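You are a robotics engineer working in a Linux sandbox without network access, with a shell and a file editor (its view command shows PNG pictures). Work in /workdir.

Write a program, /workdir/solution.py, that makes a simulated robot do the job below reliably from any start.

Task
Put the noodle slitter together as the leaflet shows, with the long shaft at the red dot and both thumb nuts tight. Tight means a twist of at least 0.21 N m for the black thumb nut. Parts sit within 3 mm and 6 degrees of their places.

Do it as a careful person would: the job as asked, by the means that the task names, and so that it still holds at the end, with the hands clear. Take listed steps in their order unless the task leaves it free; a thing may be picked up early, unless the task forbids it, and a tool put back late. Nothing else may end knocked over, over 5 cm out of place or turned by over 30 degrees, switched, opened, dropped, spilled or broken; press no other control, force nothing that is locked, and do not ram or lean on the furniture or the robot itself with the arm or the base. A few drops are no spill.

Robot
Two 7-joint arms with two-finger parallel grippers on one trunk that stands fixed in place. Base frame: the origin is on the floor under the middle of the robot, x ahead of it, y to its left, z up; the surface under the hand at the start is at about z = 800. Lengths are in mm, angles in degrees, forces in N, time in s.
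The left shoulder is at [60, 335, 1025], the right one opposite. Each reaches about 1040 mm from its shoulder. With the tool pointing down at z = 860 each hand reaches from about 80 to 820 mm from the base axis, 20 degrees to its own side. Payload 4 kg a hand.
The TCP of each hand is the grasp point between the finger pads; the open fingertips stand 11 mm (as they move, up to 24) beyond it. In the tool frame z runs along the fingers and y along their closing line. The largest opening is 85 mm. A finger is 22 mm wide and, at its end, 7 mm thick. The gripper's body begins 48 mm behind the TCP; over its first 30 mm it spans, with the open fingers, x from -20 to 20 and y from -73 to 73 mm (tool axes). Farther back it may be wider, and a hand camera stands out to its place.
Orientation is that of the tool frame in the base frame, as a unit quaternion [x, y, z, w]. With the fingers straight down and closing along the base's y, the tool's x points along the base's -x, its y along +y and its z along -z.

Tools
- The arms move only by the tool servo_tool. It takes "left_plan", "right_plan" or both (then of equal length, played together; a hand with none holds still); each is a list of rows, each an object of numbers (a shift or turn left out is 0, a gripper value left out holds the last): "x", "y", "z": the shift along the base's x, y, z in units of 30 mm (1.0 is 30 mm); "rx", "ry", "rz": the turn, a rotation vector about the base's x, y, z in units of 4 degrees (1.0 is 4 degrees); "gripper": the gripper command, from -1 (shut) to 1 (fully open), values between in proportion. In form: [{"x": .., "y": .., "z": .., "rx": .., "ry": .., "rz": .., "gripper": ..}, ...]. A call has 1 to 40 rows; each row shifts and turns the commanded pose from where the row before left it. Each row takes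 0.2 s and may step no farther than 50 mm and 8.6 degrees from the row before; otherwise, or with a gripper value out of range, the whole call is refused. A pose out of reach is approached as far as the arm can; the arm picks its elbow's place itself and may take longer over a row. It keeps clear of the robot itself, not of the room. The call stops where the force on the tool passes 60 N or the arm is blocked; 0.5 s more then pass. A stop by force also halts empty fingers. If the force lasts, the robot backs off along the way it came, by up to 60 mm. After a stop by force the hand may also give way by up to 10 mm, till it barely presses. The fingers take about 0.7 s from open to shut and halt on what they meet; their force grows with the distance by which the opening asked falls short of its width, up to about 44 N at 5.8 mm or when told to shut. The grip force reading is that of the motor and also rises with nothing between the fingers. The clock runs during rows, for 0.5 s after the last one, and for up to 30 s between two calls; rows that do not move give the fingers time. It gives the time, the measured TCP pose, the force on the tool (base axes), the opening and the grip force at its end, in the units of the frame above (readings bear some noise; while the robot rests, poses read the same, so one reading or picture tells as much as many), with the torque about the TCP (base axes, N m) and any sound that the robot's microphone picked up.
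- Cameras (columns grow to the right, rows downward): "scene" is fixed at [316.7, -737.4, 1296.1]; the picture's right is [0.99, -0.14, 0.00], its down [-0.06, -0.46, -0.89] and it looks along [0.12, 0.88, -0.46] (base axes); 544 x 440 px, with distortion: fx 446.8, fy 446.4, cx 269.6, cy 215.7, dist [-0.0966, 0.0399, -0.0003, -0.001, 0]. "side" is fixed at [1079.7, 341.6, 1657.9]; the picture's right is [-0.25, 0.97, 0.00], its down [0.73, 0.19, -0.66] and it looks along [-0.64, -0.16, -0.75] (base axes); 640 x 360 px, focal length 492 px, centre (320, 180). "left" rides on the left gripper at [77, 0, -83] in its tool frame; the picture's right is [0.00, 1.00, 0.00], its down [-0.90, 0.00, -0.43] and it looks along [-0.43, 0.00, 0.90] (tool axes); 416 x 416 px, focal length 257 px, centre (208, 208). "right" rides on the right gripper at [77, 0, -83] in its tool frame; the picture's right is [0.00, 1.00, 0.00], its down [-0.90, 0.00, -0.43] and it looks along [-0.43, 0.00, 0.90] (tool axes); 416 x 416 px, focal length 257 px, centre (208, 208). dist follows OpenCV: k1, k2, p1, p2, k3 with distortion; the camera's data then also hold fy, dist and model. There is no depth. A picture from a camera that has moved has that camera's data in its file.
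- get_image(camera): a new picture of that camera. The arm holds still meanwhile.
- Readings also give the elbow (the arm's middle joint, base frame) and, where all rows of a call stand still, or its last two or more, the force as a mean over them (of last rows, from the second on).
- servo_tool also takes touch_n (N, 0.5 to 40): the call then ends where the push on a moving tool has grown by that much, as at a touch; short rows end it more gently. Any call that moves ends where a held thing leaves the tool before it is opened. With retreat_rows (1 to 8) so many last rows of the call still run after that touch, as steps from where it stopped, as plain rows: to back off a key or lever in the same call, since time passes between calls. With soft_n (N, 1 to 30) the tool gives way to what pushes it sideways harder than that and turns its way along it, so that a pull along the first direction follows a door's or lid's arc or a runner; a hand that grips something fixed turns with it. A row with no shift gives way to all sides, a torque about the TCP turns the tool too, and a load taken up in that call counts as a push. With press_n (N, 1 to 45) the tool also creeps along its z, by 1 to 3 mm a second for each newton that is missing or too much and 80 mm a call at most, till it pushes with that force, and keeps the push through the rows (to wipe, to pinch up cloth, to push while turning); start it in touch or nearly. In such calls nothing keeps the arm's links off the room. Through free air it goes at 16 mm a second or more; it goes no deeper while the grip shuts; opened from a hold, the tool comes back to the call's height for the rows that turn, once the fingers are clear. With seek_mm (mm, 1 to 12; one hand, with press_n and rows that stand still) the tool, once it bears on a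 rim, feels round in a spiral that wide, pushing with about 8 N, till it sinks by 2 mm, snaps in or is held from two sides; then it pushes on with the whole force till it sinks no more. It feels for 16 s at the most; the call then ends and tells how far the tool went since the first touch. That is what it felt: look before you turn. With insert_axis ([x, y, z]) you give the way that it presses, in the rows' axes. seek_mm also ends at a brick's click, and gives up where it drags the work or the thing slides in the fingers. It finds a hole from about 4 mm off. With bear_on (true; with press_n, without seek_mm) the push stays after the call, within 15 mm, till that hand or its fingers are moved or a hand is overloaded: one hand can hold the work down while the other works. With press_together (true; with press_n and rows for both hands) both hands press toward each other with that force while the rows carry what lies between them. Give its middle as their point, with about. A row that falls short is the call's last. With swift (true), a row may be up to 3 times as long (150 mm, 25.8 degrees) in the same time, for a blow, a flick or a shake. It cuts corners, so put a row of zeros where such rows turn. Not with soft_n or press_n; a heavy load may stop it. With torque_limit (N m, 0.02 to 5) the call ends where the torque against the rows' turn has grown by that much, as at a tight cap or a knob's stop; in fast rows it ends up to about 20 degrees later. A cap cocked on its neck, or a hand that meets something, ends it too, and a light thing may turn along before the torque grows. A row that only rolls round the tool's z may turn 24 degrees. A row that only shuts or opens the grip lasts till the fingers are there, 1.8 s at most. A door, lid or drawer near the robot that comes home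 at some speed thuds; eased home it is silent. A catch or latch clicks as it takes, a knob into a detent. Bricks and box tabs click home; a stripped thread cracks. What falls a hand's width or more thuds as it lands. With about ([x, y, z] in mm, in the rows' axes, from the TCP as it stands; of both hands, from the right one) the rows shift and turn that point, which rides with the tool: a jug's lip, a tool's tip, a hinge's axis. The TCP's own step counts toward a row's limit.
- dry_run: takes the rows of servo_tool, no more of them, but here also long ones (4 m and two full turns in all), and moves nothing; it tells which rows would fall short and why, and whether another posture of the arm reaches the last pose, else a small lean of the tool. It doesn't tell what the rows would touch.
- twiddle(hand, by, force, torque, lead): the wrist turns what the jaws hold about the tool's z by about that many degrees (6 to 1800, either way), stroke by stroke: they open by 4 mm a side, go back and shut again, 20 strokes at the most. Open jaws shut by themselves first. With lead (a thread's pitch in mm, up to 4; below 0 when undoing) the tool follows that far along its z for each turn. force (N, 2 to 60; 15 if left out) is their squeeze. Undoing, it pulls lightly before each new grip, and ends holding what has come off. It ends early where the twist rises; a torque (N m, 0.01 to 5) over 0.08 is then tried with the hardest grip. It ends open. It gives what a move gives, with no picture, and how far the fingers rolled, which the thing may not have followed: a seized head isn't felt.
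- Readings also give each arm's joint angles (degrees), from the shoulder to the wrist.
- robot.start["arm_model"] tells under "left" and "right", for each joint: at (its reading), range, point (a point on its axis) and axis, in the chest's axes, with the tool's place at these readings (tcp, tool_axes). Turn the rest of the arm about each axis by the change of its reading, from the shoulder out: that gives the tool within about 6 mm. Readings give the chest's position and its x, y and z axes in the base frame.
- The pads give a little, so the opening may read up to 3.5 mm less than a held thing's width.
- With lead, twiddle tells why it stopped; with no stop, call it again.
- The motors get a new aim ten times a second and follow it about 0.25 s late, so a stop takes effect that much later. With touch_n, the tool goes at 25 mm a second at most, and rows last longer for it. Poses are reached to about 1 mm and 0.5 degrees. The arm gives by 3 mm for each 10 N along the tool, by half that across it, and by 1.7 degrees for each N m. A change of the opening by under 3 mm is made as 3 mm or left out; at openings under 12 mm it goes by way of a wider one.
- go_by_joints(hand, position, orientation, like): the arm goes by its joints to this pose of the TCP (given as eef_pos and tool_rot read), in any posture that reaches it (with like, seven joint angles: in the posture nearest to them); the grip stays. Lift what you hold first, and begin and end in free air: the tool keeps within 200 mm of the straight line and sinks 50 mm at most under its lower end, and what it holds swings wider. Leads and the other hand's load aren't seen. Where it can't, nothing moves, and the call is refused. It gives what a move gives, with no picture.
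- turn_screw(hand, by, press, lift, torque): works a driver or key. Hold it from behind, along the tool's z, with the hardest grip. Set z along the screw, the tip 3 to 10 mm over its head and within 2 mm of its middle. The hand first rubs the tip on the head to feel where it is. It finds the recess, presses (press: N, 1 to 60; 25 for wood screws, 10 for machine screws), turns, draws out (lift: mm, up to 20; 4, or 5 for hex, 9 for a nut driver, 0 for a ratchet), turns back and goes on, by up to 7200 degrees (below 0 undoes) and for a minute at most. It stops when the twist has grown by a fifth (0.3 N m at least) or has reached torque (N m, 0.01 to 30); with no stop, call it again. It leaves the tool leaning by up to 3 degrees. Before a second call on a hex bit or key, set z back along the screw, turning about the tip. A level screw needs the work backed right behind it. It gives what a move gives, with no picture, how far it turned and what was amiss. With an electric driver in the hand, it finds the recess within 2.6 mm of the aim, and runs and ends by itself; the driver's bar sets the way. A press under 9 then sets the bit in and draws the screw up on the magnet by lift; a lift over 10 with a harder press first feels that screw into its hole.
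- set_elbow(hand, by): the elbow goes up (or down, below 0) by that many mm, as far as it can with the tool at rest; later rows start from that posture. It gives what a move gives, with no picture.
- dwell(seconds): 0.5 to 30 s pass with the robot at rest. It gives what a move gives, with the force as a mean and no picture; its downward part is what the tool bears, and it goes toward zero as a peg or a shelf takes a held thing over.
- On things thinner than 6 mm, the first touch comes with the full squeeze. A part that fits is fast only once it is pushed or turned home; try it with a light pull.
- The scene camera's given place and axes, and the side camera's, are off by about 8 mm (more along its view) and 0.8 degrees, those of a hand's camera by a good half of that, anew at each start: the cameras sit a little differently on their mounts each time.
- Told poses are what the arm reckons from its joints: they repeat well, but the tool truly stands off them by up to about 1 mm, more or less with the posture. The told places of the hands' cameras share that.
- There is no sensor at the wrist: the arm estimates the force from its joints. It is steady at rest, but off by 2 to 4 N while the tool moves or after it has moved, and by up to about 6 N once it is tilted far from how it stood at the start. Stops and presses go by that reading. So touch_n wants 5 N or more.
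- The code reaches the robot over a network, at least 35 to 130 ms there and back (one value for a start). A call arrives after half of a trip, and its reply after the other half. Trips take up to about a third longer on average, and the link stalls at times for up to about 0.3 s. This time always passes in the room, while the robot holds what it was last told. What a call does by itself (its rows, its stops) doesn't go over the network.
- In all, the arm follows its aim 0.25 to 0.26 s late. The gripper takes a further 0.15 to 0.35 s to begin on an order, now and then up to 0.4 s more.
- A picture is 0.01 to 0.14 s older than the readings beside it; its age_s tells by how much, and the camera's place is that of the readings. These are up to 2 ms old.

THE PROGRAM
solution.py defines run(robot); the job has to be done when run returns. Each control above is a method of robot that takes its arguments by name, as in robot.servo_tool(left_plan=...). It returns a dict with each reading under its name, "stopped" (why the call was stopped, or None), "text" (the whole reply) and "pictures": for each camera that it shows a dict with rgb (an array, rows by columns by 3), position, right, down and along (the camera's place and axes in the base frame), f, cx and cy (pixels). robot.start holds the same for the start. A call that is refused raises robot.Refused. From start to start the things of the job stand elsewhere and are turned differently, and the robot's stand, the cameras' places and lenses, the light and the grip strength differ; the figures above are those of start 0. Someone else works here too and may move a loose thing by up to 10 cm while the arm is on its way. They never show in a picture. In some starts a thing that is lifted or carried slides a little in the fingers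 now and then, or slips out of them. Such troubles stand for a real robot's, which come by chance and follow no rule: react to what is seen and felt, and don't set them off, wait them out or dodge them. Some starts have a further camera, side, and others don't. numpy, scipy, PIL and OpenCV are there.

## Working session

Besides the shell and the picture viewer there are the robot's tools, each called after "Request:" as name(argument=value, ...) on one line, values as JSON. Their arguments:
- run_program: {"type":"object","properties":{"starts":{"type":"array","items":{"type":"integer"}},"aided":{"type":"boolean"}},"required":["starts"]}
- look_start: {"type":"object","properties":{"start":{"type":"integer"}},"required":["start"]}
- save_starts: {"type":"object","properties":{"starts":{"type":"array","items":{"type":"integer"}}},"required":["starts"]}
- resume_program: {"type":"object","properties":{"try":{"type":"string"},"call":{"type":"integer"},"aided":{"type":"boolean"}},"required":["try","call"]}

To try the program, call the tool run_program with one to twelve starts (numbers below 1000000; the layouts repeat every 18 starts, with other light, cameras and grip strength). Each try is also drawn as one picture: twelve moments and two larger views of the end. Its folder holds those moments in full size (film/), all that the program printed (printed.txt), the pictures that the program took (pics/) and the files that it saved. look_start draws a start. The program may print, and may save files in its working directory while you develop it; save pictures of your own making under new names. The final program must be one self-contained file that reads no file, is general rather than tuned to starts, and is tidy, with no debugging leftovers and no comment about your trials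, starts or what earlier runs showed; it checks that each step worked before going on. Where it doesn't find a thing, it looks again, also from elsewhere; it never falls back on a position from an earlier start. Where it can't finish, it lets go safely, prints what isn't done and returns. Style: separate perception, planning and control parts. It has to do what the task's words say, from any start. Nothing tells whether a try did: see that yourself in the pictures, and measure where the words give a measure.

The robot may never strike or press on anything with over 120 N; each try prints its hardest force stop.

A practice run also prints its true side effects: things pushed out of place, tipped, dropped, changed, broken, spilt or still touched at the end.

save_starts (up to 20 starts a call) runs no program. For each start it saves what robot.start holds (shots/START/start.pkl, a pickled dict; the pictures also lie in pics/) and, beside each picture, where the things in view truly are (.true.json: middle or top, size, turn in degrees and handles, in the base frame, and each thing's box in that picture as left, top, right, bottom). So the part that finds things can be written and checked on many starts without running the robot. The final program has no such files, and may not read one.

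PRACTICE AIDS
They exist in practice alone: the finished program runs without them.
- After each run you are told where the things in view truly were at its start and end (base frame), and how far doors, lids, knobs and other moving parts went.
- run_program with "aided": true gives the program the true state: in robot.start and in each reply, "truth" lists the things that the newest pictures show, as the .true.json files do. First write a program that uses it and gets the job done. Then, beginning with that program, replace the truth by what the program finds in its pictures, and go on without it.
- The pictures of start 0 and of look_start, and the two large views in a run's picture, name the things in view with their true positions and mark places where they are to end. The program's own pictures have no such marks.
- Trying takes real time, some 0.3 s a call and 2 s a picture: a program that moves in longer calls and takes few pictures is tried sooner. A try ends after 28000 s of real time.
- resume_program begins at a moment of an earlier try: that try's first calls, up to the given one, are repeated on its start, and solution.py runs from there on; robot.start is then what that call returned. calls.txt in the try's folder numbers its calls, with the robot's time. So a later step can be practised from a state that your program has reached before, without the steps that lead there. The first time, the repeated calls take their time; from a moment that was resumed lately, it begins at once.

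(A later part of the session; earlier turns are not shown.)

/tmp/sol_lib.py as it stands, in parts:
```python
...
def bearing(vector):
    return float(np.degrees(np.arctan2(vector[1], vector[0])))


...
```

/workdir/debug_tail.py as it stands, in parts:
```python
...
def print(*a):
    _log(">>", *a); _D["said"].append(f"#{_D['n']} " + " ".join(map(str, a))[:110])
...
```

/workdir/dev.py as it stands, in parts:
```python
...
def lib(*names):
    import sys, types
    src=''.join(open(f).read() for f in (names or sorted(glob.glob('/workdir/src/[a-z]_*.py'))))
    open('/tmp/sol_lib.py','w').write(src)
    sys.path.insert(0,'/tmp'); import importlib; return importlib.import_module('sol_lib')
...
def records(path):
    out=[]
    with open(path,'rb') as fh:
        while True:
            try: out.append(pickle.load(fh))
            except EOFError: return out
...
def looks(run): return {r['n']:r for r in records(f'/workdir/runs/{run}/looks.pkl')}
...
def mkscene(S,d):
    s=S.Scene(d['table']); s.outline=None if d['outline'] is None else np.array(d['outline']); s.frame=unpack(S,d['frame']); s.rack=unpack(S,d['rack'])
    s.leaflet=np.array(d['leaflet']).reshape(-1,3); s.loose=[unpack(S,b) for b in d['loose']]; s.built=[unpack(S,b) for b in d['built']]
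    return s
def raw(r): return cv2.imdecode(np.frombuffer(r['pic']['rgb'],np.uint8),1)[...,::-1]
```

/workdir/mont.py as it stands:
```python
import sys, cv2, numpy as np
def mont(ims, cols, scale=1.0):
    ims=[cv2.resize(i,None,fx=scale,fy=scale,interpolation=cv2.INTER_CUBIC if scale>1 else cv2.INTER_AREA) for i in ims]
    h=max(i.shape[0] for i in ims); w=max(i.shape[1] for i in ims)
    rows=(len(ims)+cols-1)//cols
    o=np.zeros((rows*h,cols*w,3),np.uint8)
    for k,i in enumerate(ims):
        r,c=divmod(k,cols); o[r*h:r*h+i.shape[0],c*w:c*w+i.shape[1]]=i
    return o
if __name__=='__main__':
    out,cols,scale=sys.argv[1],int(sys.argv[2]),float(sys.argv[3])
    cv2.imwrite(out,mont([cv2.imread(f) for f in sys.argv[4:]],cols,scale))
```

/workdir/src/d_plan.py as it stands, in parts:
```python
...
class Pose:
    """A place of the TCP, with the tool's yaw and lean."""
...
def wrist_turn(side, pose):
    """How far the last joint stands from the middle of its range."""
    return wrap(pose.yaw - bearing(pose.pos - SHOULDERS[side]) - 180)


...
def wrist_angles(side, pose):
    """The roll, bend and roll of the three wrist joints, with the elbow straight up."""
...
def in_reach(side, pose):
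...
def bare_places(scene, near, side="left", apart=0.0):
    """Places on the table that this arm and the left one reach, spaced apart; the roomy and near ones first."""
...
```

Request:
run_program(starts=[43,44,45,46,47,48,49,50], aided=true)

```text
start 43: the program ran to its end; ended at 1345 s after 515 calls; force stops 0; side effects: none; picture: runs/019_start43/film.png
truly, at the start (base frame, mm): slitter frame middle [485.0, 187.0, 865.0], turned -94.0 degrees; short shaft middle [584.0, 458.0, 861.0], turned -66.0 degrees; long shaft middle [604.0, 413.0, 871.0], turned -66.0 degrees; steel slitting ring middle [323.0, 230.0, 806.0], turned -90.0 degrees; blue spacer middle [548.0, 57.0, 806.0], turned -88.0 degrees; steel slitting ring middle [532.0, 612.0, 806.0], turned -121.0 degrees; blue spacer middle [341.0, -101.0, 806.0], turned 92.0 degrees; steel slitting ring middle [321.0, 533.0, 806.0], turned 66.0 degrees; blue spacer middle [604.0, 44.0, 806.0], turned 4.0 degrees; steel slitting ring middle [344.0, 403.0, 806.0], turned 134.0 degrees; blue spacer middle [527.0, -146.0, 806.0], turned 152.0 degrees; steel slitting ring middle [657.0, 209.0, 806.0], turned -58.0 degrees; blue spacer middle [407.0, -123.0, 806.0], turned 142.0 degrees; red gear middle [502.0, -8.0, 806.0], turned 71.0 degrees; red gear middle [475.0, -262.0, 806.0], turned 4.0 degrees; bearing plate middle [673.0, -209.0, 805.0], turned 36.0 degrees
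truly, at the end (base frame, mm): slitter frame middle [485.0, 187.0, 865.0], turned -94.0 degrees; short shaft middle [486.0, 207.0, 869.0], turned -114.0 degrees; long shaft middle [483.0, 167.0, 879.0], turned 176.0 degrees; steel slitting ring middle [487.0, 207.0, 832.0], turned -169.0 degrees; blue spacer middle [484.0, 167.0, 832.0], turned -152.0 degrees; steel slitting ring middle [486.0, 207.0, 881.0], turned 115.0 degrees; blue spacer middle [486.0, 207.0, 869.0], turned 72.0 degrees; steel slitting ring middle [483.0, 167.0, 869.0], turned -58.0 degrees; blue spacer middle [486.0, 207.0, 844.0], turned -53.0 degrees; steel slitting ring middle [486.0, 207.0, 856.0], turned 24.0 degrees; blue spacer middle [483.0, 167.0, 881.0], turned 101.0 degrees; steel slitting ring middle [484.0, 167.0, 844.0], turned -2.0 degrees; blue spacer middle [484.0, 167.0, 857.0], turned 108.0 degrees; red gear middle [486.0, 207.0, 893.0], turned 8.0 degrees; red gear middle [483.0, 167.0, 893.0], turned -6.0 degrees; bearing plate middle [485.0, 187.0, 907.0], turned -94.0 degrees
#136 Trouble with the spacer: the spacer is not where it was
#515 The slitter is assembled.
END calls 515 t 1345.2 pecks [19, 19, 's19'] untwists 1

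start 44: the program ran to its end; ended at 1238 s after 472 calls; force stops 0; side effects: none; picture: runs/019_start44/film.png
truly, at the start (base frame, mm): slitter frame middle [524.0, 104.0, 865.0], turned -145.0 degrees; short shaft middle [543.0, 532.0, 861.0], turned -101.0 degrees; long shaft middle [534.0, 483.0, 871.0], turned -101.0 degrees; steel slitting ring middle [329.0, 593.0, 806.0], turned -115.0 degrees; blue spacer middle [459.0, -25.0, 806.0], turned 88.0 degrees; steel slitting ring middle [316.0, 277.0, 806.0], turned 113.0 degrees; blue spacer middle [535.0, -296.0, 806.0], turned 90.0 degrees; steel slitting ring middle [272.0, 438.0, 806.0], turned 71.0 degrees; blue spacer middle [353.0, 140.0, 806.0], turned 72.0 degrees; steel slitting ring middle [355.0, 404.0, 806.0], turned 12.0 degrees; blue spacer middle [324.0, -133.0, 806.0], turned 166.0 degrees; steel slitting ring middle [461.0, 269.0, 806.0], turned 77.0 degrees; blue spacer middle [277.0, 152.0, 806.0], turned 26.0 degrees; red gear middle [401.0, -197.0, 806.0], turned 112.0 degrees; red gear middle [285.0, 23.0, 806.0], turned -33.0 degrees; bearing plate middle [563.0, -184.0, 805.0], turned 12.0 degrees
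truly, at the end (base frame, mm): slitter frame middle [524.0, 104.0, 865.0], turned -145.0 degrees; short shaft middle [541.0, 115.0, 869.0], turned -126.0 degrees; long shaft middle [508.0, 92.0, 879.0], turned -55.0 degrees; steel slitting ring middle [541.0, 115.0, 881.0], turned -125.0 degrees; blue spacer middle [508.0, 92.0, 832.0], turned -155.0 degrees; steel slitting ring middle [508.0, 92.0, 844.0], turned 168.0 degrees; blue spacer middle [508.0, 92.0, 881.0], turned -160.0 degrees; steel slitting ring middle [508.0, 92.0, 869.0], turned 78.0 degrees; blue spacer middle [541.0, 116.0, 844.0], turned 152.0 degrees; steel slitting ring middle [541.0, 115.0, 856.0], turned 32.0 degrees; blue spacer middle [541.0, 115.0, 869.0], turned -99.0 degrees; steel slitting ring middle [541.0, 115.0, 832.0], turned 128.0 degrees; blue spacer middle [508.0, 92.0, 857.0], turned 108.0 degrees; red gear middle [508.0, 92.0, 893.0], turned -167.0 degrees; red gear middle [541.0, 115.0, 893.0], turned 69.0 degrees; bearing plate middle [525.0, 104.0, 907.0], turned 35.0 degrees
#472 The slitter is assembled.
END calls 472 t 1238.2 pecks [1, 14, 19] untwists None

start 45: the program ran to its end; ended at 1190 s after 445 calls; force stops 0; side effects: none; picture: runs/019_start45/film.png
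truly, at the start (base frame, mm): slitter frame middle [427.0, 204.0, 865.0], turned 89.0 degrees; short shaft middle [475.0, 518.0, 861.0], turned -81.0 degrees; long shaft middle [483.0, 469.0, 871.0], turned -81.0 degrees; steel slitting ring middle [503.0, 592.0, 806.0], turned 166.0 degrees; blue spacer middle [328.0, 110.0, 806.0], turned 171.0 degrees; steel slitting ring middle [347.0, 507.0, 806.0], turned -103.0 degrees; blue spacer middle [308.0, -107.0, 806.0], turned -6.0 degrees; steel slitting ring middle [293.0, 404.0, 806.0], turned 6.0 degrees; blue spacer middle [274.0, -178.0, 806.0], turned 139.0 degrees; steel slitting ring middle [378.0, 372.0, 806.0], turned -110.0 degrees; blue spacer middle [575.0, 217.0, 806.0], turned -22.0 degrees; steel slitting ring middle [356.0, 591.0, 806.0], turned -39.0 degrees; blue spacer middle [269.0, 121.0, 806.0], turned 94.0 degrees; red gear middle [434.0, -287.0, 806.0], turned 32.0 degrees; red gear middle [391.0, -152.0, 806.0], turned -60.0 degrees; bearing plate middle [492.0, 13.0, 805.0], turned 155.0 degrees
truly, at the end (base frame, mm): slitter frame middle [427.0, 204.0, 865.0], turned 89.0 degrees; short shaft middle [427.0, 184.0, 869.0], turned 121.0 degrees; long shaft middle [428.0, 224.0, 879.0], turned 180.0 degrees; steel slitting ring middle [427.0, 184.0, 881.0], turned 30.0 degrees; blue spacer middle [428.0, 224.0, 832.0], turned 128.0 degrees; steel slitting ring middle [427.0, 184.0, 856.0], turned 134.0 degrees; blue spacer middle [427.0, 184.0, 869.0], turned -37.0 degrees; steel slitting ring middle [428.0, 224.0, 844.0], turned -104.0 degrees; blue spacer middle [428.0, 224.0, 881.0], turned 107.0 degrees; steel slitting ring middle [427.0, 184.0, 832.0], turned 162.0 degrees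; blue spacer middle [427.0, 184.0, 844.0], turned -49.0 degrees; steel slitting ring middle [427.0, 224.0, 869.0], turned -174.0 degrees; blue spacer middle [427.0, 224.0, 857.0], turned 43.0 degrees; red gear middle [428.0, 224.0, 893.0], turned -23.0 degrees; red gear middle [427.0, 184.0, 893.0], turned -101.0 degrees; bearing plate middle [427.0, 204.0, 907.0], turned 89.0 degrees
#445 The slitter is assembled.
END calls 445 t 1190.3 pecks [] untwists None

start 46: the program ran to its end; ended at 1404 s after 549 calls; force stops 0; side effects: none; picture: runs/019_start46/film.png
truly, at the start (base frame, mm): slitter frame middle [488.0, 200.0, 865.0], turned -92.0 degrees; short shaft middle [585.0, 535.0, 861.0], turned -101.0 degrees; long shaft middle [576.0, 485.0, 871.0], turned -101.0 degrees; steel slitting ring middle [607.0, 269.0, 806.0], turned -124.0 degrees; blue spacer middle [346.0, 101.0, 806.0], turned -131.0 degrees; steel slitting ring middle [428.0, 655.0, 806.0], turned 51.0 degrees; blue spacer middle [327.0, -186.0, 806.0], turned -94.0 degrees; steel slitting ring middle [465.0, 479.0, 806.0], turned 31.0 degrees; blue spacer middle [355.0, -48.0, 806.0], turned 33.0 degrees; steel slitting ring middle [620.0, 177.0, 806.0], turned 147.0 degrees; blue spacer middle [285.0, -100.0, 806.0], turned 55.0 degrees; steel slitting ring middle [388.0, 524.0, 806.0], turned 113.0 degrees; blue spacer middle [625.0, -166.0, 806.0], turned 178.0 degrees; red gear middle [356.0, 170.0, 806.0], turned -100.0 degrees; red gear middle [440.0, 6.0, 806.0], turned -94.0 degrees; bearing plate middle [458.0, -189.0, 805.0], turned -63.0 degrees
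truly, at the end (base frame, mm): slitter frame middle [488.0, 200.0, 865.0], turned -92.0 degrees; short shaft middle [488.0, 220.0, 869.0], turned 107.0 degrees; long shaft middle [487.0, 180.0, 879.0], turned 180.0 degrees; steel slitting ring middle [487.0, 180.0, 844.0], turned 141.0 degrees; blue spacer middle [487.0, 180.0, 832.0], turned -172.0 degrees; steel slitting ring middle [488.0, 220.0, 881.0], turned -85.0 degrees; blue spacer middle [488.0, 220.0, 869.0], turned -125.0 degrees; steel slitting ring middle [488.0, 220.0, 856.0], turned -78.0 degrees; blue spacer middle [488.0, 220.0, 844.0], turned -56.0 degrees; steel slitting ring middle [488.0, 220.0, 832.0], turned 73.0 degrees; blue spacer middle [487.0, 180.0, 857.0], turned 22.0 degrees; steel slitting ring middle [487.0, 180.0, 869.0], turned -11.0 degrees; blue spacer middle [487.0, 180.0, 881.0], turned 147.0 degrees; red gear middle [488.0, 220.0, 893.0], turned -148.0 degrees; red gear middle [487.0, 180.0, 893.0], turned -137.0 degrees; bearing plate middle [487.0, 200.0, 907.0], turned -91.0 degrees
#99 Trouble with the ring: the ring slipped out of the fingers
#164 Trouble with the spacer: the fingers missed the spacer
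#549 The slitter is assembled.
END calls 549 t 1404.3 pecks [0, 14, 14, 14, 14] untwists 2

start 47: the program ran to its end; ended at 815 s after 428 calls; force stops 0; side effects: cassette plate is still touched; picture: runs/019_start47/film.png
truly, at the start (base frame, mm): slitter frame middle [550.0, 98.0, 865.0], turned -86.0 degrees; short shaft middle [599.0, 425.0, 861.0], turned -106.0 degrees; long shaft middle [585.0, 377.0, 871.0], turned -106.0 degrees; steel slitting ring middle [364.0, 456.0, 806.0], turned -107.0 degrees; blue spacer middle [437.0, 248.0, 806.0], turned 88.0 degrees; steel slitting ring middle [339.0, 228.0, 806.0], turned -83.0 degrees; blue spacer middle [312.0, -100.0, 806.0], turned 120.0 degrees; steel slitting ring middle [449.0, 336.0, 806.0], turned -167.0 degrees; blue spacer middle [550.0, -246.0, 806.0], turned -73.0 degrees; steel slitting ring middle [333.0, 533.0, 806.0], turned -167.0 degrees; blue spacer middle [378.0, -121.0, 806.0], turned 29.0 degrees; steel slitting ring middle [325.0, 367.0, 806.0], turned -79.0 degrees; blue spacer middle [371.0, 45.0, 806.0], turned -116.0 degrees; red gear middle [452.0, -8.0, 806.0], turned -168.0 degrees; red gear middle [614.0, -48.0, 806.0], turned -5.0 degrees; bearing plate middle [537.0, -149.0, 805.0], turned -9.0 degrees
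truly, at the end (base frame, mm): slitter frame middle [541.0, 101.0, 870.0], turned -92.0 degrees; short shaft middle [540.0, 121.0, 875.0], turned 102.0 degrees; long shaft middle [540.0, 81.0, 884.0], turned 163.0 degrees; steel slitting ring middle [539.0, 81.0, 875.0], turned 175.0 degrees; blue spacer middle [535.0, 81.0, 838.0], turned 46.0 degrees; steel slitting ring middle [536.0, 121.0, 838.0], turned -161.0 degrees; blue spacer middle [540.0, 121.0, 874.0], turned 89.0 degrees; steel slitting ring middle [536.0, 81.0, 850.0], turned 103.0 degrees; blue spacer middle [540.0, 81.0, 887.0], turned -105.0 degrees; steel slitting ring middle [541.0, 121.0, 887.0], turned 72.0 degrees; blue spacer middle [538.0, 81.0, 863.0], turned -4.0 degrees; steel slitting ring middle [539.0, 121.0, 862.0], turned -168.0 degrees; blue spacer middle [537.0, 121.0, 850.0], turned -167.0 degrees; red gear middle [543.0, 121.0, 899.0], turned 123.0 degrees; red gear middle [542.0, 81.0, 899.0], turned -45.0 degrees; bearing plate middle [541.0, 100.0, 933.0], turned -85.0 degrees
#417 Trouble with the plate: the plate stands 17 mm too high
#420 Trouble with the plate: the left arm was stopped: stopped in row 8 (left hand): the arm was blocked; the comma
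#421 Trouble with the plate: the robot refused: row 1 steps farther than a row can; nothing moved
#422 Trouble with the plate: the robot refused: row 1 steps farther than a row can; nothing moved
#423 Trouble with the plate: the robot refused: row 1 steps farther than a row can; nothing moved
#423 Stopped: the plate could not be fitted
#424 Stopped: the robot refused: row 1 steps farther than a row can; nothing moved
#424 Not fitted: plate, bush, bush, nut, nut, crank
END calls 424 t 814.0 pecks [13, 13, 13, 13, 13, 13, 13, 13, 13, 14, 's14'] untwists 2

start 48: the program ran to its end; ended at 1539 s after 609 calls; force stops 0; side effects: none; picture: runs/019_start48/film.png
truly, at the start (base frame, mm): slitter frame middle [661.0, 181.0, 865.0], turned -110.0 degrees; short shaft middle [651.0, 510.0, 861.0], turned -74.0 degrees; long shaft middle [664.0, 462.0, 871.0], turned -74.0 degrees; steel slitting ring middle [469.0, 401.0, 806.0], turned -117.0 degrees; blue spacer middle [644.0, 31.0, 806.0], turned 33.0 degrees; steel slitting ring middle [559.0, 475.0, 806.0], turned 109.0 degrees; blue spacer middle [495.0, -338.0, 806.0], turned -160.0 degrees; steel slitting ring middle [435.0, 237.0, 806.0], turned -23.0 degrees; blue spacer middle [539.0, 178.0, 806.0], turned -160.0 degrees; steel slitting ring middle [568.0, 399.0, 806.0], turned 164.0 degrees; blue spacer middle [418.0, 330.0, 806.0], turned 51.0 degrees; steel slitting ring middle [469.0, 571.0, 806.0], turned -79.0 degrees; blue spacer middle [570.0, -228.0, 806.0], turned 15.0 degrees; red gear middle [454.0, -150.0, 806.0], turned 52.0 degrees; red gear middle [419.0, -58.0, 806.0], turned 32.0 degrees; bearing plate middle [637.0, -93.0, 805.0], turned -20.0 degrees
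truly, at the end (base frame, mm): slitter frame middle [661.0, 181.0, 865.0], turned -110.0 degrees; short shaft middle [668.0, 200.0, 869.0], turned -96.0 degrees; long shaft middle [654.0, 162.0, 879.0], turned -20.0 degrees; steel slitting ring middle [668.0, 200.0, 856.0], turned -63.0 degrees; blue spacer middle [668.0, 200.0, 844.0], turned 177.0 degrees; steel slitting ring middle [654.0, 162.0, 869.0], turned 165.0 degrees; blue spacer middle [654.0, 162.0, 881.0], turned 45.0 degrees; steel slitting ring middle [668.0, 200.0, 832.0], turned 57.0 degrees; blue spacer middle [654.0, 163.0, 832.0], turned -12.0 degrees; steel slitting ring middle [654.0, 162.0, 844.0], turned -81.0 degrees; blue spacer middle [654.0, 162.0, 857.0], turned 116.0 degrees; steel slitting ring middle [668.0, 200.0, 881.0], turned -5.0 degrees; blue spacer middle [668.0, 200.0, 869.0], turned 145.0 degrees; red gear middle [654.0, 162.0, 893.0], turned 160.0 degrees; red gear middle [668.0, 200.0, 893.0], turned 148.0 degrees; bearing plate middle [661.0, 181.0, 907.0], turned 70.0 degrees
#139 Trouble with the spacer: the fingers missed the spacer
#290 Trouble with the ring: the ring slipped out of the fingers
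#609 The slitter is assembled.
END calls 609 t 1538.8 pecks [19, 19, 19, 19, 19, 19, 19, 19] untwists 2

start 49: the program ran to its end; ended at 938 s after 322 calls; force stops 0; side effects: none; picture: runs/019_start49/film.png
truly, at the start (base frame, mm): slitter frame middle [441.0, 219.0, 865.0], turned -98.0 degrees; short shaft middle [644.0, 524.0, 861.0], turned -88.0 degrees; long shaft middle [646.0, 474.0, 871.0], turned -88.0 degrees; steel slitting ring middle [389.0, 564.0, 806.0], turned -146.0 degrees; blue spacer middle [553.0, -198.0, 806.0], turned -109.0 degrees; steel slitting ring middle [551.0, 336.0, 806.0], turned -162.0 degrees; blue spacer middle [335.0, -214.0, 806.0], turned 83.0 degrees; steel slitting ring middle [590.0, 630.0, 806.0], turned 169.0 degrees; blue spacer middle [536.0, -273.0, 806.0], turned -24.0 degrees; steel slitting ring middle [485.0, 610.0, 806.0], turned 127.0 degrees; blue spacer middle [300.0, 12.0, 806.0], turned 126.0 degrees; steel slitting ring middle [302.0, 543.0, 806.0], turned -61.0 degrees; blue spacer middle [310.0, 95.0, 806.0], turned -179.0 degrees; red gear middle [375.0, -86.0, 806.0], turned -25.0 degrees; red gear middle [406.0, 45.0, 806.0], turned 107.0 degrees; bearing plate middle [630.0, -77.0, 805.0], turned 82.0 degrees
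truly, at the end (base frame, mm): slitter frame middle [441.0, 219.0, 865.0], turned -98.0 degrees; short shaft middle [444.0, 239.0, 869.0], turned -65.0 degrees; long shaft middle [431.0, 426.0, 806.0], turned 120.0 degrees; steel slitting ring middle [427.0, 588.0, 806.0], turned -109.0 degrees; blue spacer middle [553.0, -198.0, 806.0], turned -109.0 degrees; steel slitting ring middle [551.0, 336.0, 806.0], turned -162.0 degrees; blue spacer middle [335.0, -214.0, 806.0], turned 83.0 degrees; steel slitting ring middle [590.0, 630.0, 806.0], turned 169.0 degrees; blue spacer middle [536.0, -273.0, 806.0], turned -24.0 degrees; steel slitting ring middle [485.0, 610.0, 806.0], turned 127.0 degrees; blue spacer middle [300.0, 12.0, 806.0], turned 126.0 degrees; steel slitting ring middle [303.0, 545.0, 806.0], turned -61.0 degrees; blue spacer middle [310.0, 95.0, 806.0], turned -179.0 degrees; red gear middle [375.0, -86.0, 806.0], turned -25.0 degrees; red gear middle [406.0, 45.0, 806.0], turned 107.0 degrees; bearing plate middle [630.0, -77.0, 805.0], turned 82.0 degrees
#130 Trouble with the short shaft: the short shaft slipped out of the fingers
#222 Trouble with the long shaft: the left arm does not get there
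#246 Trouble with the long shaft: the long shaft does not sit well in the fingers
#266 Trouble with the long shaft: the left arm does not get there
#284 Trouble with the long shaft: the left arm does not get there
#304 Trouble with the long shaft: the left arm does not get there
#304 Stopped: the long shaft could not be fitted
#313 Not fitted: long shaft, ring, spacer, ring, spacer, ring, spacer, ring, spacer, ring, spacer, gear, gear, plat
END calls 313 t 938.0 pecks [] untwists 10

start 50: the program ran to its end; ended at 698 s after 327 calls; force stops 0; side effects: none; picture: runs/019_start50/film.png
truly, at the start (base frame, mm): slitter frame middle [462.0, 216.0, 865.0], turned -10.0 degrees; short shaft middle [600.0, 500.0, 861.0], turned -111.0 degrees; long shaft middle [582.0, 453.0, 871.0], turned -111.0 degrees; steel slitting ring middle [430.0, 544.0, 806.0], turned -165.0 degrees; blue spacer middle [292.0, -13.0, 806.0], turned -119.0 degrees; steel slitting ring middle [318.0, 375.0, 806.0], turned 90.0 degrees; blue spacer middle [485.0, 28.0, 806.0], turned 48.0 degrees; steel slitting ring middle [455.0, 368.0, 806.0], turned 170.0 degrees; blue spacer middle [358.0, -232.0, 806.0], turned 156.0 degrees; steel slitting ring middle [584.0, 84.0, 806.0], turned -62.0 degrees; blue spacer middle [613.0, 152.0, 806.0], turned 69.0 degrees; steel slitting ring middle [320.0, 638.0, 806.0], turned 157.0 degrees; blue spacer middle [644.0, -144.0, 806.0], turned -34.0 degrees; red gear middle [372.0, 63.0, 806.0], turned -111.0 degrees; red gear middle [253.0, -93.0, 806.0], turned 118.0 degrees; bearing plate middle [535.0, -173.0, 805.0], turned 85.0 degrees
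truly, at the end (base frame, mm): slitter frame middle [462.0, 216.0, 865.0], turned -10.0 degrees; short shaft middle [444.0, 218.0, 869.0], turned -166.0 degrees; long shaft middle [482.0, 212.0, 879.0], turned -136.0 degrees; steel slitting ring middle [430.0, 544.0, 806.0], turned -165.0 degrees; blue spacer middle [482.0, 212.0, 868.0], turned -68.0 degrees; steel slitting ring middle [444.0, 218.0, 856.0], turned 80.0 degrees; blue spacer middle [443.0, 219.0, 844.0], turned 65.0 degrees; steel slitting ring middle [443.0, 219.0, 832.0], turned 6.0 degrees; blue spacer middle [358.0, -232.0, 806.0], turned 156.0 degrees; steel slitting ring middle [482.0, 212.0, 844.0], turned -41.0 degrees; blue spacer middle [482.0, 212.0, 832.0], turned 159.0 degrees; steel slitting ring middle [320.0, 638.0, 806.0], turned 157.0 degrees; blue spacer middle [644.0, -144.0, 806.0], turned -34.0 degrees; red gear middle [372.0, 63.0, 806.0], turned -111.0 degrees; red gear middle [253.0, -93.0, 806.0], turned 118.0 degrees; bearing plate middle [535.0, -173.0, 805.0], turned 85.0 degrees
#178 Trouble with the spacer: the spacer is not at its place
#200 Trouble with the spacer: there is no room to take hold of the spacer
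#242 Trouble with the spacer: there is no room to take hold of the spacer
#280 Trouble with the spacer: there is no room to take hold of the spacer
#324 Trouble with the spacer: there is no room to take hold of the spacer
#324 Stopped: the spacer could not be fitted
#327 Not fitted: spacer, ring, spacer, ring, spacer, gear, gear, plate, bush, bush, nut, nut, crank
END calls 327 t 698.4 pecks [] untwists 5
```

```bash
cd /workdir && awk '/step 12 build/,0' runs/019_start47/log.txt | cut -c1-250 | grep -v "line_up" | head -90
```

```text
== call 312 t=637.9 step 12 build gear
  fit#314 refit_loose gear m=0.62 pos [450.53  -7.7  800.19] d [-1.24  0.83  0.  ] yaw 12.1 (-0.0) tilt 0.0 TRUE [452.0, -8.0, 806.0] foot 800.0 yaw -168.0 tilt 0
  #316 servo_tool {'touch_n': 8.0} pos [450.0, -7.8, 825.7] F [0.0, 0.4, 0.2] Tz 0.12 w 63.1 stop=  
  #317 grip 0 -> 43.7 pos [450.   -8.2 826. ]
  fit#320 find_load gear m=0.37 pos [546.85 146.97 960.61] d [0.27 0.02 0.22] yaw -52.6 (-1.2) tilt 0.3 TRUE [547.0, 147.0, 966.0] foot 960.0 yaw 128.0 tilt 0
  fit#320 find_load gear m=0.65 pos [546.8  146.39 962.42] d [ 0.22 -0.57  2.03] yaw -52.1 (-0.7) tilt 0.2 TRUE [547.0, 147.0, 966.0] foot 960.0 yaw 128.0 tilt 0
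  fit#320 refit_frame frame m=0.52 pos [549.4   97.92 800.19] d [-0.46  0.54  0.  ] yaw -86.2 (+0.1) tilt 0.0 TRUE [550.0, 98.0, 865.0] foot 800.0 yaw -86.0 tilt 0
  tip#320 round tip m=0.62 off [-0.39  0.1   0.  ] yaw 0.0
  #323 servo_tool {'touch_n': 6} pos [547.9, 118.3, 940.0] F [0.9, 1.5, -0.2] Tz 0.14 w 43.7 stop=  
  #324 servo_tool {'touch_n': 8.0} pos [548.2, 118.2, 912.8] F [0.2, 1.1, 0.2] Tz 0.29 w 43.7 stop=row 7 (left hand): TOUCH  
  release gear at [-19.99   0.36  87.01]
  #326 grip 60 -> 59.7 pos [548.2 118.2 912.8]
  fit#329 refit_frame frame m=0.51 pos [549.45  97.46 800.19] d [ 0.05 -0.45  0.  ] yaw -86.4 (-0.2) tilt 0.0 TRUE [550.0, 98.0, 865.0] foot 800.0 yaw -86.0 tilt 0
  fit#329 find_built gear m=0.61 pos [548.2  117.47 888.3 ] d [0.06 0.05 1.11] yaw -97.0 (+0.4) tilt 0.3 TRUE [549.0, 118.0, 893.0] foot 887.0 yaw 128.0 tilt 0
== call 329 t=665.5 step 13 build gear
  fit#331 refit_loose gear m=0.65 pos [612.41 -48.45 800.19] d [-0.89  1.6   0.  ] yaw -5.4 (-1.0) tilt 0.0 TRUE [614.0, -48.0, 806.0] foot 800.0 yaw -5.0 tilt 0
  #333 servo_tool {'touch_n': 8.0} pos [612.5, -48.2, 825.9] F [1.0, 1.0, -0.7] Tz 0.2 w 62.3 stop=  
  #334 grip 0 -> 43.7 pos [612.3 -48.3 825.8]
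  fit#337 find_load gear m=0.52 pos [549.53 107.27 960.49] d [0.25 0.02 0.19] yaw -52.2 (-0.7) tilt 0.2 TRUE [550.0, 107.0, 966.0] foot 960.0 yaw -52.0 tilt 0
  fit#337 find_load gear m=0.63 pos [549.54 106.32 962.14] d [ 0.26 -0.94  1.85] yaw -52.2 (-0.7) tilt 0.8 TRUE [550.0, 107.0, 966.0] foot 960.0 yaw -52.0 tilt 0
  fit#337 refit_frame frame m=0.52 pos [549.32  97.72 800.19] d [-0.13  0.26  0.  ] yaw -86.2 (+0.0) tilt 0.0 TRUE [550.0, 98.0, 865.0] foot 800.0 yaw -86.0 tilt 0
  tip#337 square tip m=0.38 off [ 4.44 -1.22  0.  ] yaw -11.5
  #340 servo_tool {'touch_n': 6} pos [550.1, 73.1, 968.9] F [0.4, -0.6, 0.1] Tz 0.02 w 43.7 stop=row 5 (left hand): TOUCH  
  #344 servo_tool {'touch_n': 6} pos [549.3, 74.7, 968.9] F [-0.5, 0.0, 0.0] Tz 0.1 w 43.7 stop=row 5 (left hand): TOUCH  
  #348 servo_tool {'touch_n': 6} pos [550.1, 71.4, 968.8] F [0.3, -0.1, -0.5] Tz 0.3 w 43.7 stop=row 5 (left hand): TOUCH  
  #352 servo_tool {'touch_n': 6} pos [548.5, 72.5, 968.7] F [-0.3, 1.1, 0.1] Tz 0.04 w 43.7 stop=row 5 (left hand): TOUCH  
  #356 servo_tool {'touch_n': 6} pos [551.2, 74.0, 968.9] F [-0.2, 0.7, 0.4] Tz 0.06 w 43.7 stop=row 6 (left hand): TOUCH  
  #360 servo_tool {'touch_n': 6} pos [547.7, 74.1, 968.9] F [1.0, 0.7, -0.1] Tz 0.18 w 43.7 stop=row 5 (left hand): TOUCH  
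  #364 servo_tool {'touch_n': 6} pos [551.2, 72.1, 968.7] F [-0.3, 1.1, 0.3] Tz 0.16 w 43.7 stop=row 5 (left hand): TOUCH  
  #372 servo_tool {'touch_n': 6} pos [550.3, 74.4, 968.9] F [-0.3, 1.3, -0.1] Tz 0.07 w 43.7 stop=row 5 (left hand): TOUCH  
  #378 servo_tool {'touch_n': 6} pos [548.4, 71.3, 968.9] F [1.4, 0.4, -0.2] Tz 0.19 w 43.7 stop=row 5 (left hand): TOUCH  
  #382 servo_tool {'touch_n': 6} pos [548.5, 75.8, 960.3] F [0.0, -0.8, -0.7] Tz 0.07 w 43.7 stop=  
  #383 servo_tool {'touch_n': 8.0} pos [550.6, 77.3, 912.9] F [1.2, 1.9, -0.2] Tz 0.11 w 43.7 stop=row 18 (left hand): TOUCH  
  release gear at [20.72 -0.14 87.29]
  #385 grip 60 -> 59.7 pos [550.4  77.2 912.9]
  fit#388 refit_frame frame m=0.55 pos [549.55  97.5  800.19] d [ 0.22 -0.22  0.  ] yaw -86.2 (+0.1) tilt 0.0 TRUE [550.0, 98.0, 865.0] foot 800.0 yaw -86.0 tilt 0
  fit#388 find_built gear m=0.56 pos [550.53  76.76 887.7 ] d [-0.33 -0.79  0.51] yaw -87.2 (+0.3) tilt 0.4 TRUE [551.0, 77.0, 893.0] foot 887.0 yaw -42.0 tilt 0
== call 388 t=743.2 step 14 build plate
  fit#390 refit_loose plate m=0.54 pos [ 535.44 -149.68  800.19] d [-1.28  0.14  0.  ] yaw 170.4 (-0.0) tilt 0.0 TRUE [537.0, -149.0, 805.0] foot 800.0 yaw -9.0 tilt 0
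  #392 servo_tool {'touch_n': 8.0} pos [535.3, -150.4, 825.3] F [0.6, 0.3, -0.8] Tz 0.16 w 58.5 stop=  
  #393 grip 0 -> 39.5 pos [ 535.3 -150.3  825.5]
  fit#396 find_load plate m=0.41 pos [493.71  92.97 959.89] d [0.15 0.01 0.  ] yaw 94.0 (+0.0) tilt 0.3 TRUE [494.0, 93.0, 965.0] foot 960.0 yaw -86.0 tilt 0
  fit#396 find_load plate m=0.66 pos [493.79  93.4  961.12] d [0.23 0.44 1.23] yaw 94.0 (+0.0) tilt 0.3 TRUE [494.0, 93.0, 965.0] foot 960.0 yaw -86.0 tilt 0
  fit#396 refit_frame frame m=0.50 pos [546.97  97.25 800.19] d [-2.57 -0.25  0.  ] yaw -83.4 (+2.8) tilt 0.0 TRUE [550.0, 98.0, 865.0] foot 800.0 yaw -86.0 tilt 0
  #405 servo_tool {'touch_n': 6} pos [546.9, 97.2, 950.1] F [0.7, 0.5, -2.3] Tz -0.02 w 39.5 stop=row 15 (left hand): TOUCH  
  #409 servo_tool {'touch_n': 6} pos [546.8, 97.5, 949.3] F [0.3, -1.2, -1.7] Tz 0.05 w 39.5 stop=row 15 (left hand): TOUCH  
  #411 servo_tool {'touch_n': 8.0} pos [547.1, 97.2, 949.4] F [1.2, -1.8, -0.6] Tz -0.1 w 39.5 stop=row 4 (left hand): TOUCH  
  #413 servo_tool {'touch_n': 8.0} pos [546.9, 97.0, 944.5] F [1.5, -1.7, -1.1] Tz 0.06 w 39.5 stop=row 6 (left hand): TOUCH  
  #415 servo_tool {'press_n': 10, 'seek_mm': 2} pos [546.4, 97.2, 944.3] F [-3.8, 1.7, 2.9] Tz -0.48 w 39.5 stop= ['uch: [-0.3, 0.2, -0.2]'] the left tool went since the first touch: [-0.3, 0.2, -0.2]
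  #416 servo_tool {'touch_n': 8.0} pos [546.5, 97.2, 944.3] F [-0.7, 0.5, -1.7] Tz 0.01 w 39.5 stop=row 3 (left hand): TOUCH  
>> Trouble with the plate: the plate stands 17 mm too high
== call 417 t=804.2 step 14 recover plate
  #418 grip 64 -> 63.5 pos [ 329.5 -479.5 1120.2]
  #419 servo_tool {} pos [546.8, 96.9, 961.3] F [-0.1, 1.2, -29.0] Tz 0.2 w 39.5 stop=row 8 (left hand): the arm was blocked  stops so far: 1
  #420 dwell stops so far: 1
>> Trouble with the plate: the left arm was stopped: stopped in row 8 (left hand): the arm was blocked; the commanded pose is now the measured one
== call 420 t=808.9 step 14 recover plate
  #421 servo_tool {} pos [329.9, -479.3, 1120.0] F [0.6, -0.2, 1.4] Tz -0.09 w 79.4 stop=  stops so far: 1
  #421 grip 80 -> 79.4 pos [ 329.9 -479.3 1120. ]
>> Trouble with the plate: the robot refused: row 1 steps farther than a row can; nothing moved
== call 421 t=810.3 step 14 recover plate
  #422 servo_tool {} pos [329.6, -479.8, 1119.8] F [0.9, 0.7, 1.6] Tz 0.0 w 85.1 stop=  stops so far: 1
  #422 grip 85 -> 85.1 pos [ 329.6 -479.8 1119.8]
>> Trouble with the plate: the robot refused: row 1 steps farther than a row can; nothing moved
== call 422 t=811.8 step 14 recover plate
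  #423 servo_tool {} pos [329.5, -479.8, 1119.8] F [0.9, 0.8, 1.5] Tz 0.0 w 85.1 stop=  stops so far: 1
  #423 grip 85 -> 85.1 pos [ 329.5 -479.8 1119.8]
>> Trouble with the plate: the robot refused: row 1 steps farther than a row can; nothing moved
>> Stopped: the plate could not be fitted
  #424 servo_tool {} pos [329.5, -479.8, 1119.8] F [0.9, 0.8, 1.6] Tz 0.0 w 85.1 stop=  stops so far: 1
  #424 grip 85 -> 85.1 pos [ 329.5 -479.8 1119.8]
>> Stopped: the robot refused: row 1 steps farther than a row can; nothing moved
>> Not fitted: plate, bush, bush, nut, nut, crank
END calls 424 t 814.0 seeks [13, 13, 13, 13, 13, 13, 13, 13, 13, 14, 's14']
```

```bash
cd /workdir && for d in runs/019_*; do echo -n "${d: -2}: "; awk '/== call/{st=$6} /tip#/{ if ($0 !~ /stud/) {match($0,/off \[[^]]*\]/); s=substr($0,RSTART+5,RLENGTH-6); split(s,a," "); printf "%s%s(%.1f,%.1f) ", st, substr($2,1,1), a[1], a[2]}}' $d/log.txt; echo; done
```

```text
43: 0r(-0.3,0.1) 1s(0.1,0.1) 2r(-0.3,-0.1) 3s(-0.3,-0.2) 4s(-0.3,-0.0) 5r(-0.4,0.0) 6r(-0.4,0.1) 7s(2.5,0.9) 8s(-0.1,0.1) 9r(-0.3,0.0) 10r(-0.3,0.1) 11s(1.2,-0.1) 12r(0.2,-0.5) 13s(-0.2,0.1) 15r(0.0,-0.0) 16s(-0.3,-0.1) 19s(0.1,-0.6) 
44: 0r(0.5,-0.1) 1s(0.6,-0.6) 2r(0.5,0.1) 3s(0.5,0.0) 4s(0.7,-0.0) 5r(-0.6,-0.1) 6r(0.3,-0.1) 7s(4.7,-1.6) 8s(0.8,0.3) 9r(0.1,-0.2) 10r(-0.0,0.0) 11s(0.6,0.0) 12r(0.1,-0.2) 13s(0.4,1.0) 15r(-0.3,-0.2) 16s(0.7,0.2) 19s(0.3,1.7) 
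45: 0r(0.2,-0.0) 1s(0.2,-0.5) 2r(0.3,0.2) 3s(0.2,0.2) 4s(0.3,0.5) 5r(0.1,0.2) 6r(0.1,0.3) 7s(0.7,0.1) 8s(0.2,0.8) 9r(0.2,0.1) 10r(0.2,0.2) 11s(-0.1,0.1) 12r(0.2,-0.1) 13s(0.5,0.2) 15r(-0.2,-0.1) 16s(0.6,-0.1) 19s(-0.2,0.2) 
46: 0r(-0.0,0.1) 1s(-0.0,0.6) 2r(0.1,0.2) 3s(-0.0,0.6) 4s(0.6,1.6) 5r(-0.4,0.3) 6r(-0.3,0.2) 7s(0.5,1.6) 8s(-0.0,0.3) 9r(-0.3,0.2) 10r(0.0,0.3) 11s(-0.2,0.2) 12r(-0.2,0.3) 13s(-0.4,0.1) 15r(-0.4,0.6) 16s(-0.4,0.3) 19s(0.3,0.5) 
47: 0r(-0.7,0.3) 1s(-0.1,0.0) 2r(-0.4,0.1) 3s(-0.9,1.4) 4s(-0.6,1.4) 5r(-0.2,0.4) 6r(-0.1,0.6) 7s(-1.4,1.5) 8s(-0.4,1.7) 9r(0.0,-0.4) 10r(0.0,0.2) 11s(-1.4,-0.6) 12r(-0.4,0.1) 13s(4.4,-1.2) 
48: 0r(0.3,-0.1) 1s(0.1,-0.4) 2r(0.3,-0.1) 3s(-0.1,-0.2) 4s(0.0,-0.5) 5r(-0.3,-0.0) 6r(-0.0,-0.0) 7s(-5.0,-1.4) 8s(-0.0,-0.5) 9r(-0.1,0.1) 10r(0.2,0.2) 11s(-1.1,-1.0) 12r(0.1,1.8) 13s(-1.5,-0.7) 15r(1.4,0.9) 16s(0.7,-0.1) 19s(-0.1,-0.0) 
49: 0r(-0.6,-2.6) 0r(-1.6,1.2) 0r(0.3,-2.2) 0r(-1.5,1.6) 0r(-0.4,0.6) 
50: 0r(-0.4,0.6) 1s(-0.4,0.1) 2r(-0.4,0.2) 3s(-0.3,0.1) 4s(-0.1,-0.0) 5r(-0.6,0.3) 6r(-1.2,0.2) 7s(-1.1,-0.9) 
```

```bash
cd /workdir && grep -v "line_up\|fit#" runs/019_start49/log.txt | cut -c1-270 | head -100
```

```text
  stock table 792.6 (array([440.36, 219.33, 792.62]), -98.5) (array([647.73, 466.4 , 792.62]), -87.9) 20 built 0 lack {}
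  #38 servo_tool {'touch_n': 6} pos [568.9, 96.3, 823.6] F [0.4, -0.8, 0.8] Tz 0.1 w 20.5 stop=row 14 (left hand): TOUCH  
  #41 servo_tool {'touch_n': 6} pos [494.8, 439.8, 823.9] F [1.3, -1.1, 1.3] Tz -0.06 w 20.5 stop=row 15 (left hand): TOUCH  
  stock table 799.6 (array([440.11, 219.23, 799.65]), -98.4) (array([645.58, 465.02, 799.65]), -88.1) 20 built 0 lack {}
== call 42 t=116.1 step 0 build short shaft
  #46 servo_tool {'touch_n': 8.0} pos [643.6, 524.0, 889.7] F [0.4, 0.8, -0.4] Tz 0.02 w 30.4 stop=  
  #47 grip 0 -> 12.1 pos [643.2 524.8 889.9]
  #49 servo_tool {} pos [590.0, 209.0, 1044.4] F [0.5, 0.8, 0.4] Tz -0.09 w 0.0 stop=row 17 (left hand): the held thing left the tool  heard: thud
>> Trouble with the short shaft: the short shaft slipped out of the fingers
== call 50 t=147.2 step 0 recover short shaft
  #51 grip 85 -> 85.2 pos [ 329.5 -480.5 1120.2]
  #52 grip 16 -> 16.1 pos [ 590.   209.  1044.4]
  stock table 799.6 (array([439.77, 219.26, 799.65]), -98.3) (array([645.11, 465.2 , 799.65]), -87.8) 19 built 0 lack {'short shaft': 1}
  tip#72 round tip m=0.20 off [-0.59 -2.63  0.  ] yaw 0.0
  tip#74 round tip m=0.15 off [-1.63  1.2   0.  ] yaw 0.0
  PLACES [([570.0, 156.0], 0.63), ([588.0, 224.0], 0.56)]
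  #76 untwist left load=None [143. -52.  84.  97.  52.  90.  36.] -> [25. 12.  0. 76.  0. 93.  1.]
STRAY short shaft 84 [570.0, 156.0, 806.0] views [78, 80, 82, 84] 0.65 [581.13 185.66 805.55] tilt 90 to 78  TRUE [582.0, 185.0, 806.0] foot 798.0 yaw -12.0 tilt 90 [(90, 0.65), (0, 0.17)]
STRAY short shaft 93 [581.0, 186.0, 806.0] views [87, 89, 91, 93] 0.63 [582.   186.68 805.55] tilt 90 to 79  TRUE [582.0, 185.0, 806.0] foot 798.0 yaw -12.0 tilt 90 [(90, 0.63), (0, 0.21)]
  RIGHTING short shaft tilt 90: ('left', Pose(pos=array([584.62, 199.75, 827.18]), yaw=258.63388668011044, lean=np.float64(36.0)), (0, 0, 62), 12.0)
  #96 servo_tool {'touch_n': 8.0} pos [585.4, 199.6, 827.4] F [-0.4, -1.6, 0.6] Tz -0.11 w 26.0 stop=  
  #97 grip 0 -> 12.1 pos [585.3 199.6 827.1]
  #100 servo_tool {'touch_n': 6} pos [550.7, 84.2, 869.0] F [-0.2, 0.3, -0.3] Tz 0.28 w 12.1 stop=row 12 (left hand): TOUCH  
  release short shaft at [104.69 145.86   1.57]
  #102 grip 28 -> 27.9 pos [550.7  84.2 869. ]
  #103 SET DOWN short shaft [569.43  94.91 854.18] tilt 0 lean -54
STRAY short shaft 111 [569.0, 95.0, 854.0] views [105, 107, 109, 111] 0.58 [569.62  95.79 854.15] tilt 0 to 0  [(0, 0.58), (80, 0.19), (90, 0.18)]
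STRAY short shaft 120 [570.0, 96.0, 854.0] views [114, 116, 118, 120] 0.47 [569.9   95.64 854.15] tilt 0 to 0  [(0, 0.47), (90, 0.16), (80, 0.14), (100, 0.14)]
  #124 servo_tool {'touch_n': 8.0} pos [568.9, 95.9, 883.8] F [-0.7, -0.1, 0.5] Tz 0.15 w 29.4 stop=  
  #125 grip 0 -> 11.5 pos [568.9  96.  883.9]
  #129 servo_tool {} pos [460.1, 218.9, 1044.5] F [0.8, 0.8, -0.4] Tz -0.02 w 0.0 stop=row 37 (left hand): the held thing left the tool  heard: thud
>> Trouble with the short shaft: the short shaft slipped out of the fingers
== call 130 t=415.8 step 0 recover short shaft
  #131 grip 85 -> 85.2 pos [ 330.3 -479.8 1120.4]
  #132 grip 16 -> 16.1 pos [ 460.1  218.9 1044.5]
  #135 untwist right load=None [-107.   13.  -93.   92.   13.   88.   14.] -> [10. 12. -0. 76.  0. 92.  1.]
  stock table 799.6 (array([440.06, 219.11, 799.65]), -98.3) (array([645.09, 464.82, 799.65]), -87.8) 19 built 0 lack {'short shaft': 1}
  tip#170 round tip m=0.18 off [ 0.33 -2.2   0.  ] yaw 0.0
  tip#172 round tip m=0.15 off [-1.51  1.55  0.  ] yaw 0.0
  PLACES [([508.0, 184.0], 0.23)]
STRAY short shaft 180 [508.0, 184.0, 806.0] views [174, 176, 178, 180] 0.38 [471.92 209.36 854.15] tilt 0 to 0  TRUE [468.0, 212.0, 869.0] foot 814.0 yaw -42.0 tilt 180 [(0, 0.38), (30, 0.16)]
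STRAY short shaft 189 [472.0, 209.0, 854.0] views [183, 185, 187, 189] 0.58 [468.52 211.28 854.15] tilt 0 to 0  TRUE [468.0, 212.0, 869.0] foot 814.0 yaw -42.0 tilt 180 [(0, 0.58), (90, 0.17)]
  #193 servo_tool {'touch_n': 8.0} pos [467.8, 211.3, 883.8] F [1.2, -0.1, 1.5] Tz 0.03 w 30.1 stop=  
  #194 grip 0 -> 11.5 pos [468.8 211.6 883.7]
  #204 servo_tool {'touch_n': 6} pos [443.4, 239.3, 902.1] F [-0.4, -0.2, 0.2] Tz 0.06 w 11.5 stop=  
  #205 servo_tool {'touch_n': 8.0} pos [443.4, 239.2, 892.6] F [2.2, -0.4, -0.6] Tz 0.02 w 11.5 stop=  
  release short shaft at [-19.63   0.43   8.9 ]
  #206 grip 28 -> 27.9 pos [443.  239.1 892.5]
  tip#209 round tip m=0.59 off [-0.39  0.6   0.  ] yaw 0.0
== call 209 t=626.4 step 1 build long shaft
  #213 servo_tool {'touch_n': 8.0} pos [644.2, 474.2, 898.3] F [0.9, 0.1, 0.9] Tz 0.14 w 29.4 stop=  
  #214 grip 0 -> 11.5 pos [644.2 474.3 898.4]
  #221 untwist left load=long shaft [  4.  20. -20. 103.   8.  58.  71.] -> [19. 12.  0. 76. -0. 92.  1.]
>> Trouble with the long shaft: the left arm does not get there
== call 222 t=667.0 step 1 recover long shaft
  #223 grip 85 -> 85.2 pos [ 329.3 -480.3 1120.7]
  #226 untwist left load=long shaft [-19.   2.  17.  92.  -1.  86.  36.] -> [-33.  12.   3.  75.  -0.  93.   1.]
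  stock table 799.6 (array([439.72, 219.15, 799.65]), -98.3) (array([644.95, 464.97, 799.65]), -87.7) 17 built 1 lack {'long shaft': 1, 'ring': 1}
>> Trouble with the long shaft: the long shaft does not sit well in the fingers
== call 246 t=749.8 step 1 recover long shaft
  #247 grip 85 -> 85.2 pos [ 330.2 -480.2 1120.3]
  #260 untwist right load=None [-17.  39. -84.  95.  39.  82.  39.] -> [-29.  12.   0.  75.   0.  93.   1.]
  #265 untwist left load=long shaft [-175.  -35.  -86.  128.  -63.   72.  120.] -> [-149.  -36.  -83.   74.  -37.  107.   40.]
>> Trouble with the long shaft: the left arm does not get there
== call 266 t=808.0 step 1 recover long shaft
  #267 grip 85 -> 85.2 pos [ 329.7 -479.9 1119.8]
  #283 untwist left load=long shaft [-175.  -34.  -88.  128.  -63.   71.  120.] -> [-149.  -36.  -83.   75.  -37.  106.   40.]
>> Trouble with the long shaft: the left arm does not get there
== call 284 t=855.0 step 1 recover long shaft
  #285 grip 85 -> 85.2 pos [ 330.1 -479.8 1119.5]
  #292 untwist right load=None [-126.  -29. -100.   86.  -40.   67.   28.] -> [31. 11. -1. 76.  0. 92.  1.]
  #303 untwist left load=long shaft [-175.  -34.  -88.  127.  -62.   70.  119.] -> [-149.  -36.  -84.   74.  -37.  107.   40.]
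>> Trouble with the long shaft: the left arm does not get there
>> Stopped: the long shaft could not be fitted
  #305 grip 85 -> 85.2 pos [ 329.4 -480.1 1120.4]
  #307 servo_tool {'touch_n': 6} pos [390.3, 560.0, 884.8] F [0.9, 1.4, 1.3] Tz 0.05 w 11.5 stop=  
  release long shaft at [-330.15  -99.     -7.36]
  #308 grip 28 -> 27.3 pos [389.9 559.7 884.4]
  #309 SET DOWN long shaft [390.05 560.07 864.19] tilt 0 lean -0
  #310 grip 43 -> 43.1 pos [389.8 559.6 944. ]
  #312 untwist left load=None [-167.  -51.  -86.  102.  -52.   85.   59.] -> [-36.  12.  -1.  76.  -0.  92.   1.]
>> Not fitted: long shaft, ring, spacer, ring, spacer, ring, spacer, ring, spacer, ring, spacer, gear, gear, plate, bush, bush, nut, nut, crank
END calls 313 t 938.0 seeks []
```

```bash
cd /workdir && awk '/== call 209/,/== call 266/' runs/019_start49/log.txt | grep "fit#" | cut -c1-250; sed -n '213,224p' runs/019_start49/calls.txt; python3 - <<'EOF'
from dev import *
S=lib(); L=looks('019_start49')
st=dict(records('runs/019_start49/states.pkl'))[209]; sc=mkscene(S,st)
sc.loose=[b for b in sc.loose if b.kind!='long shaft']
spot=S.bare_places(sc,sc.frame.pos)[0]; print(spot,S.bearing(spot-sc.frame.pos))
p=S.Pose(spot+np.array([0,0,60+92]),S.bearing(spot-sc.frame.pos)); print(S.in_reach('left',p),S.wrist_turn('left',p),S.wrist_angles('left',p))
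print([(n,r['why'],r['pos'].round().tolist()) for n,r in L.items() if 209<n<268])
ims=[raw(L[n])[...,::-1] for n in L if 214<n<248 and L[n]['side']=='left']
cv2.imwrite('v/a.png',mont(ims,4))
EOF
```

```text
  fit#211 refit_loose rack m=0.41 pos [645.09 464.76 799.65] d [ 0.01 -0.06  0.  ] yaw -87.8 (+0.0) tilt 0.0
  fit#211 refit_loose long shaft m=0.60 pos [644.19 474.37 805.88] d [-0.26 -0.47  0.07] yaw -87.8 (-0.0) tilt 0.0
  fit#217 find_load long shaft m=0.43 pos [569.42  95.63 859.39] d [-0.05 -0.06  0.  ] yaw 33.2 (+0.0) tilt 0.3
  fit#217 find_load long shaft m=0.53 pos [568.37  96.77 859.86] d [-1.1   1.08  0.47] yaw 33.2 (-0.0) tilt 0.2
  fit#246 find_load long shaft m=0.05 pos [570.17  95.9  859.98] d [-0.2  -0.21  0.  ] yaw 33.8 (+0.0) tilt 0.1 TRUE [581.0, 86.0, 901.0] foot 840.0 yaw 38.0 tilt 25
  fit#246 find_load long shaft m=0.05 pos [569.56  95.64 858.85] d [-0.82 -0.47 -1.14] yaw 33.8 (-0.0) tilt 0.1 TRUE [581.0, 86.0, 901.0] foot 840.0 yaw 38.0 tilt 25
213 634.7 s servo_tool
214 636.3 s servo_tool
215 637.7 s servo_tool
216 644.5 s servo_tool
217 644.5 s get_image
218 653.2 s servo_tool
219 655.2 s servo_tool
220 660.4 s servo_tool
221 661.6 s go_by_joints
222 667.0 s servo_tool
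223 668.0 s servo_tool
224 673.8 s servo_tool
[570.    95.   799.65] -43.88041240776407
False 161.320711237711 (np.float64(0.0), np.float64(72.92379574311731), np.float64(-161.320711237711))
[(211, 'pick', [644.0, 474.0, 958.0]), (217, 'fit_shaft', [570.0, 96.0, 952.0]), (229, 'tour', [330.0, -280.0, 1099.0]), (231, 'tour', [590.0, -280.0, 1100.0]), (234, 'tour', [329.0, 560.0, 1099.0]), (236, 'tour', [591.0, 560.0, 1099.0]), (238, 'tour', [589.0, 280.0, 1100.0]), (240, 'tour', [590.0, 1.0, 1100.0]), (242, 'tour', [330.0, 0.0, 1099.0]), (244, 'tour', [330.0, 280.0, 1099.0]), (246, 'fit_shaft', [570.0, 96.0, 952.0]), (250, 'tour', [330.0, -280.0, 1100.0]), (252, 'tour', [590.0, -281.0, 1100.0]), (254, 'tour', [399.0, -119.0, 1010.0]), (256, 'tour', [401.0, -121.0, 1010.0]), (258, 'tour', [401.0, -119.0, 1009.0])]
```

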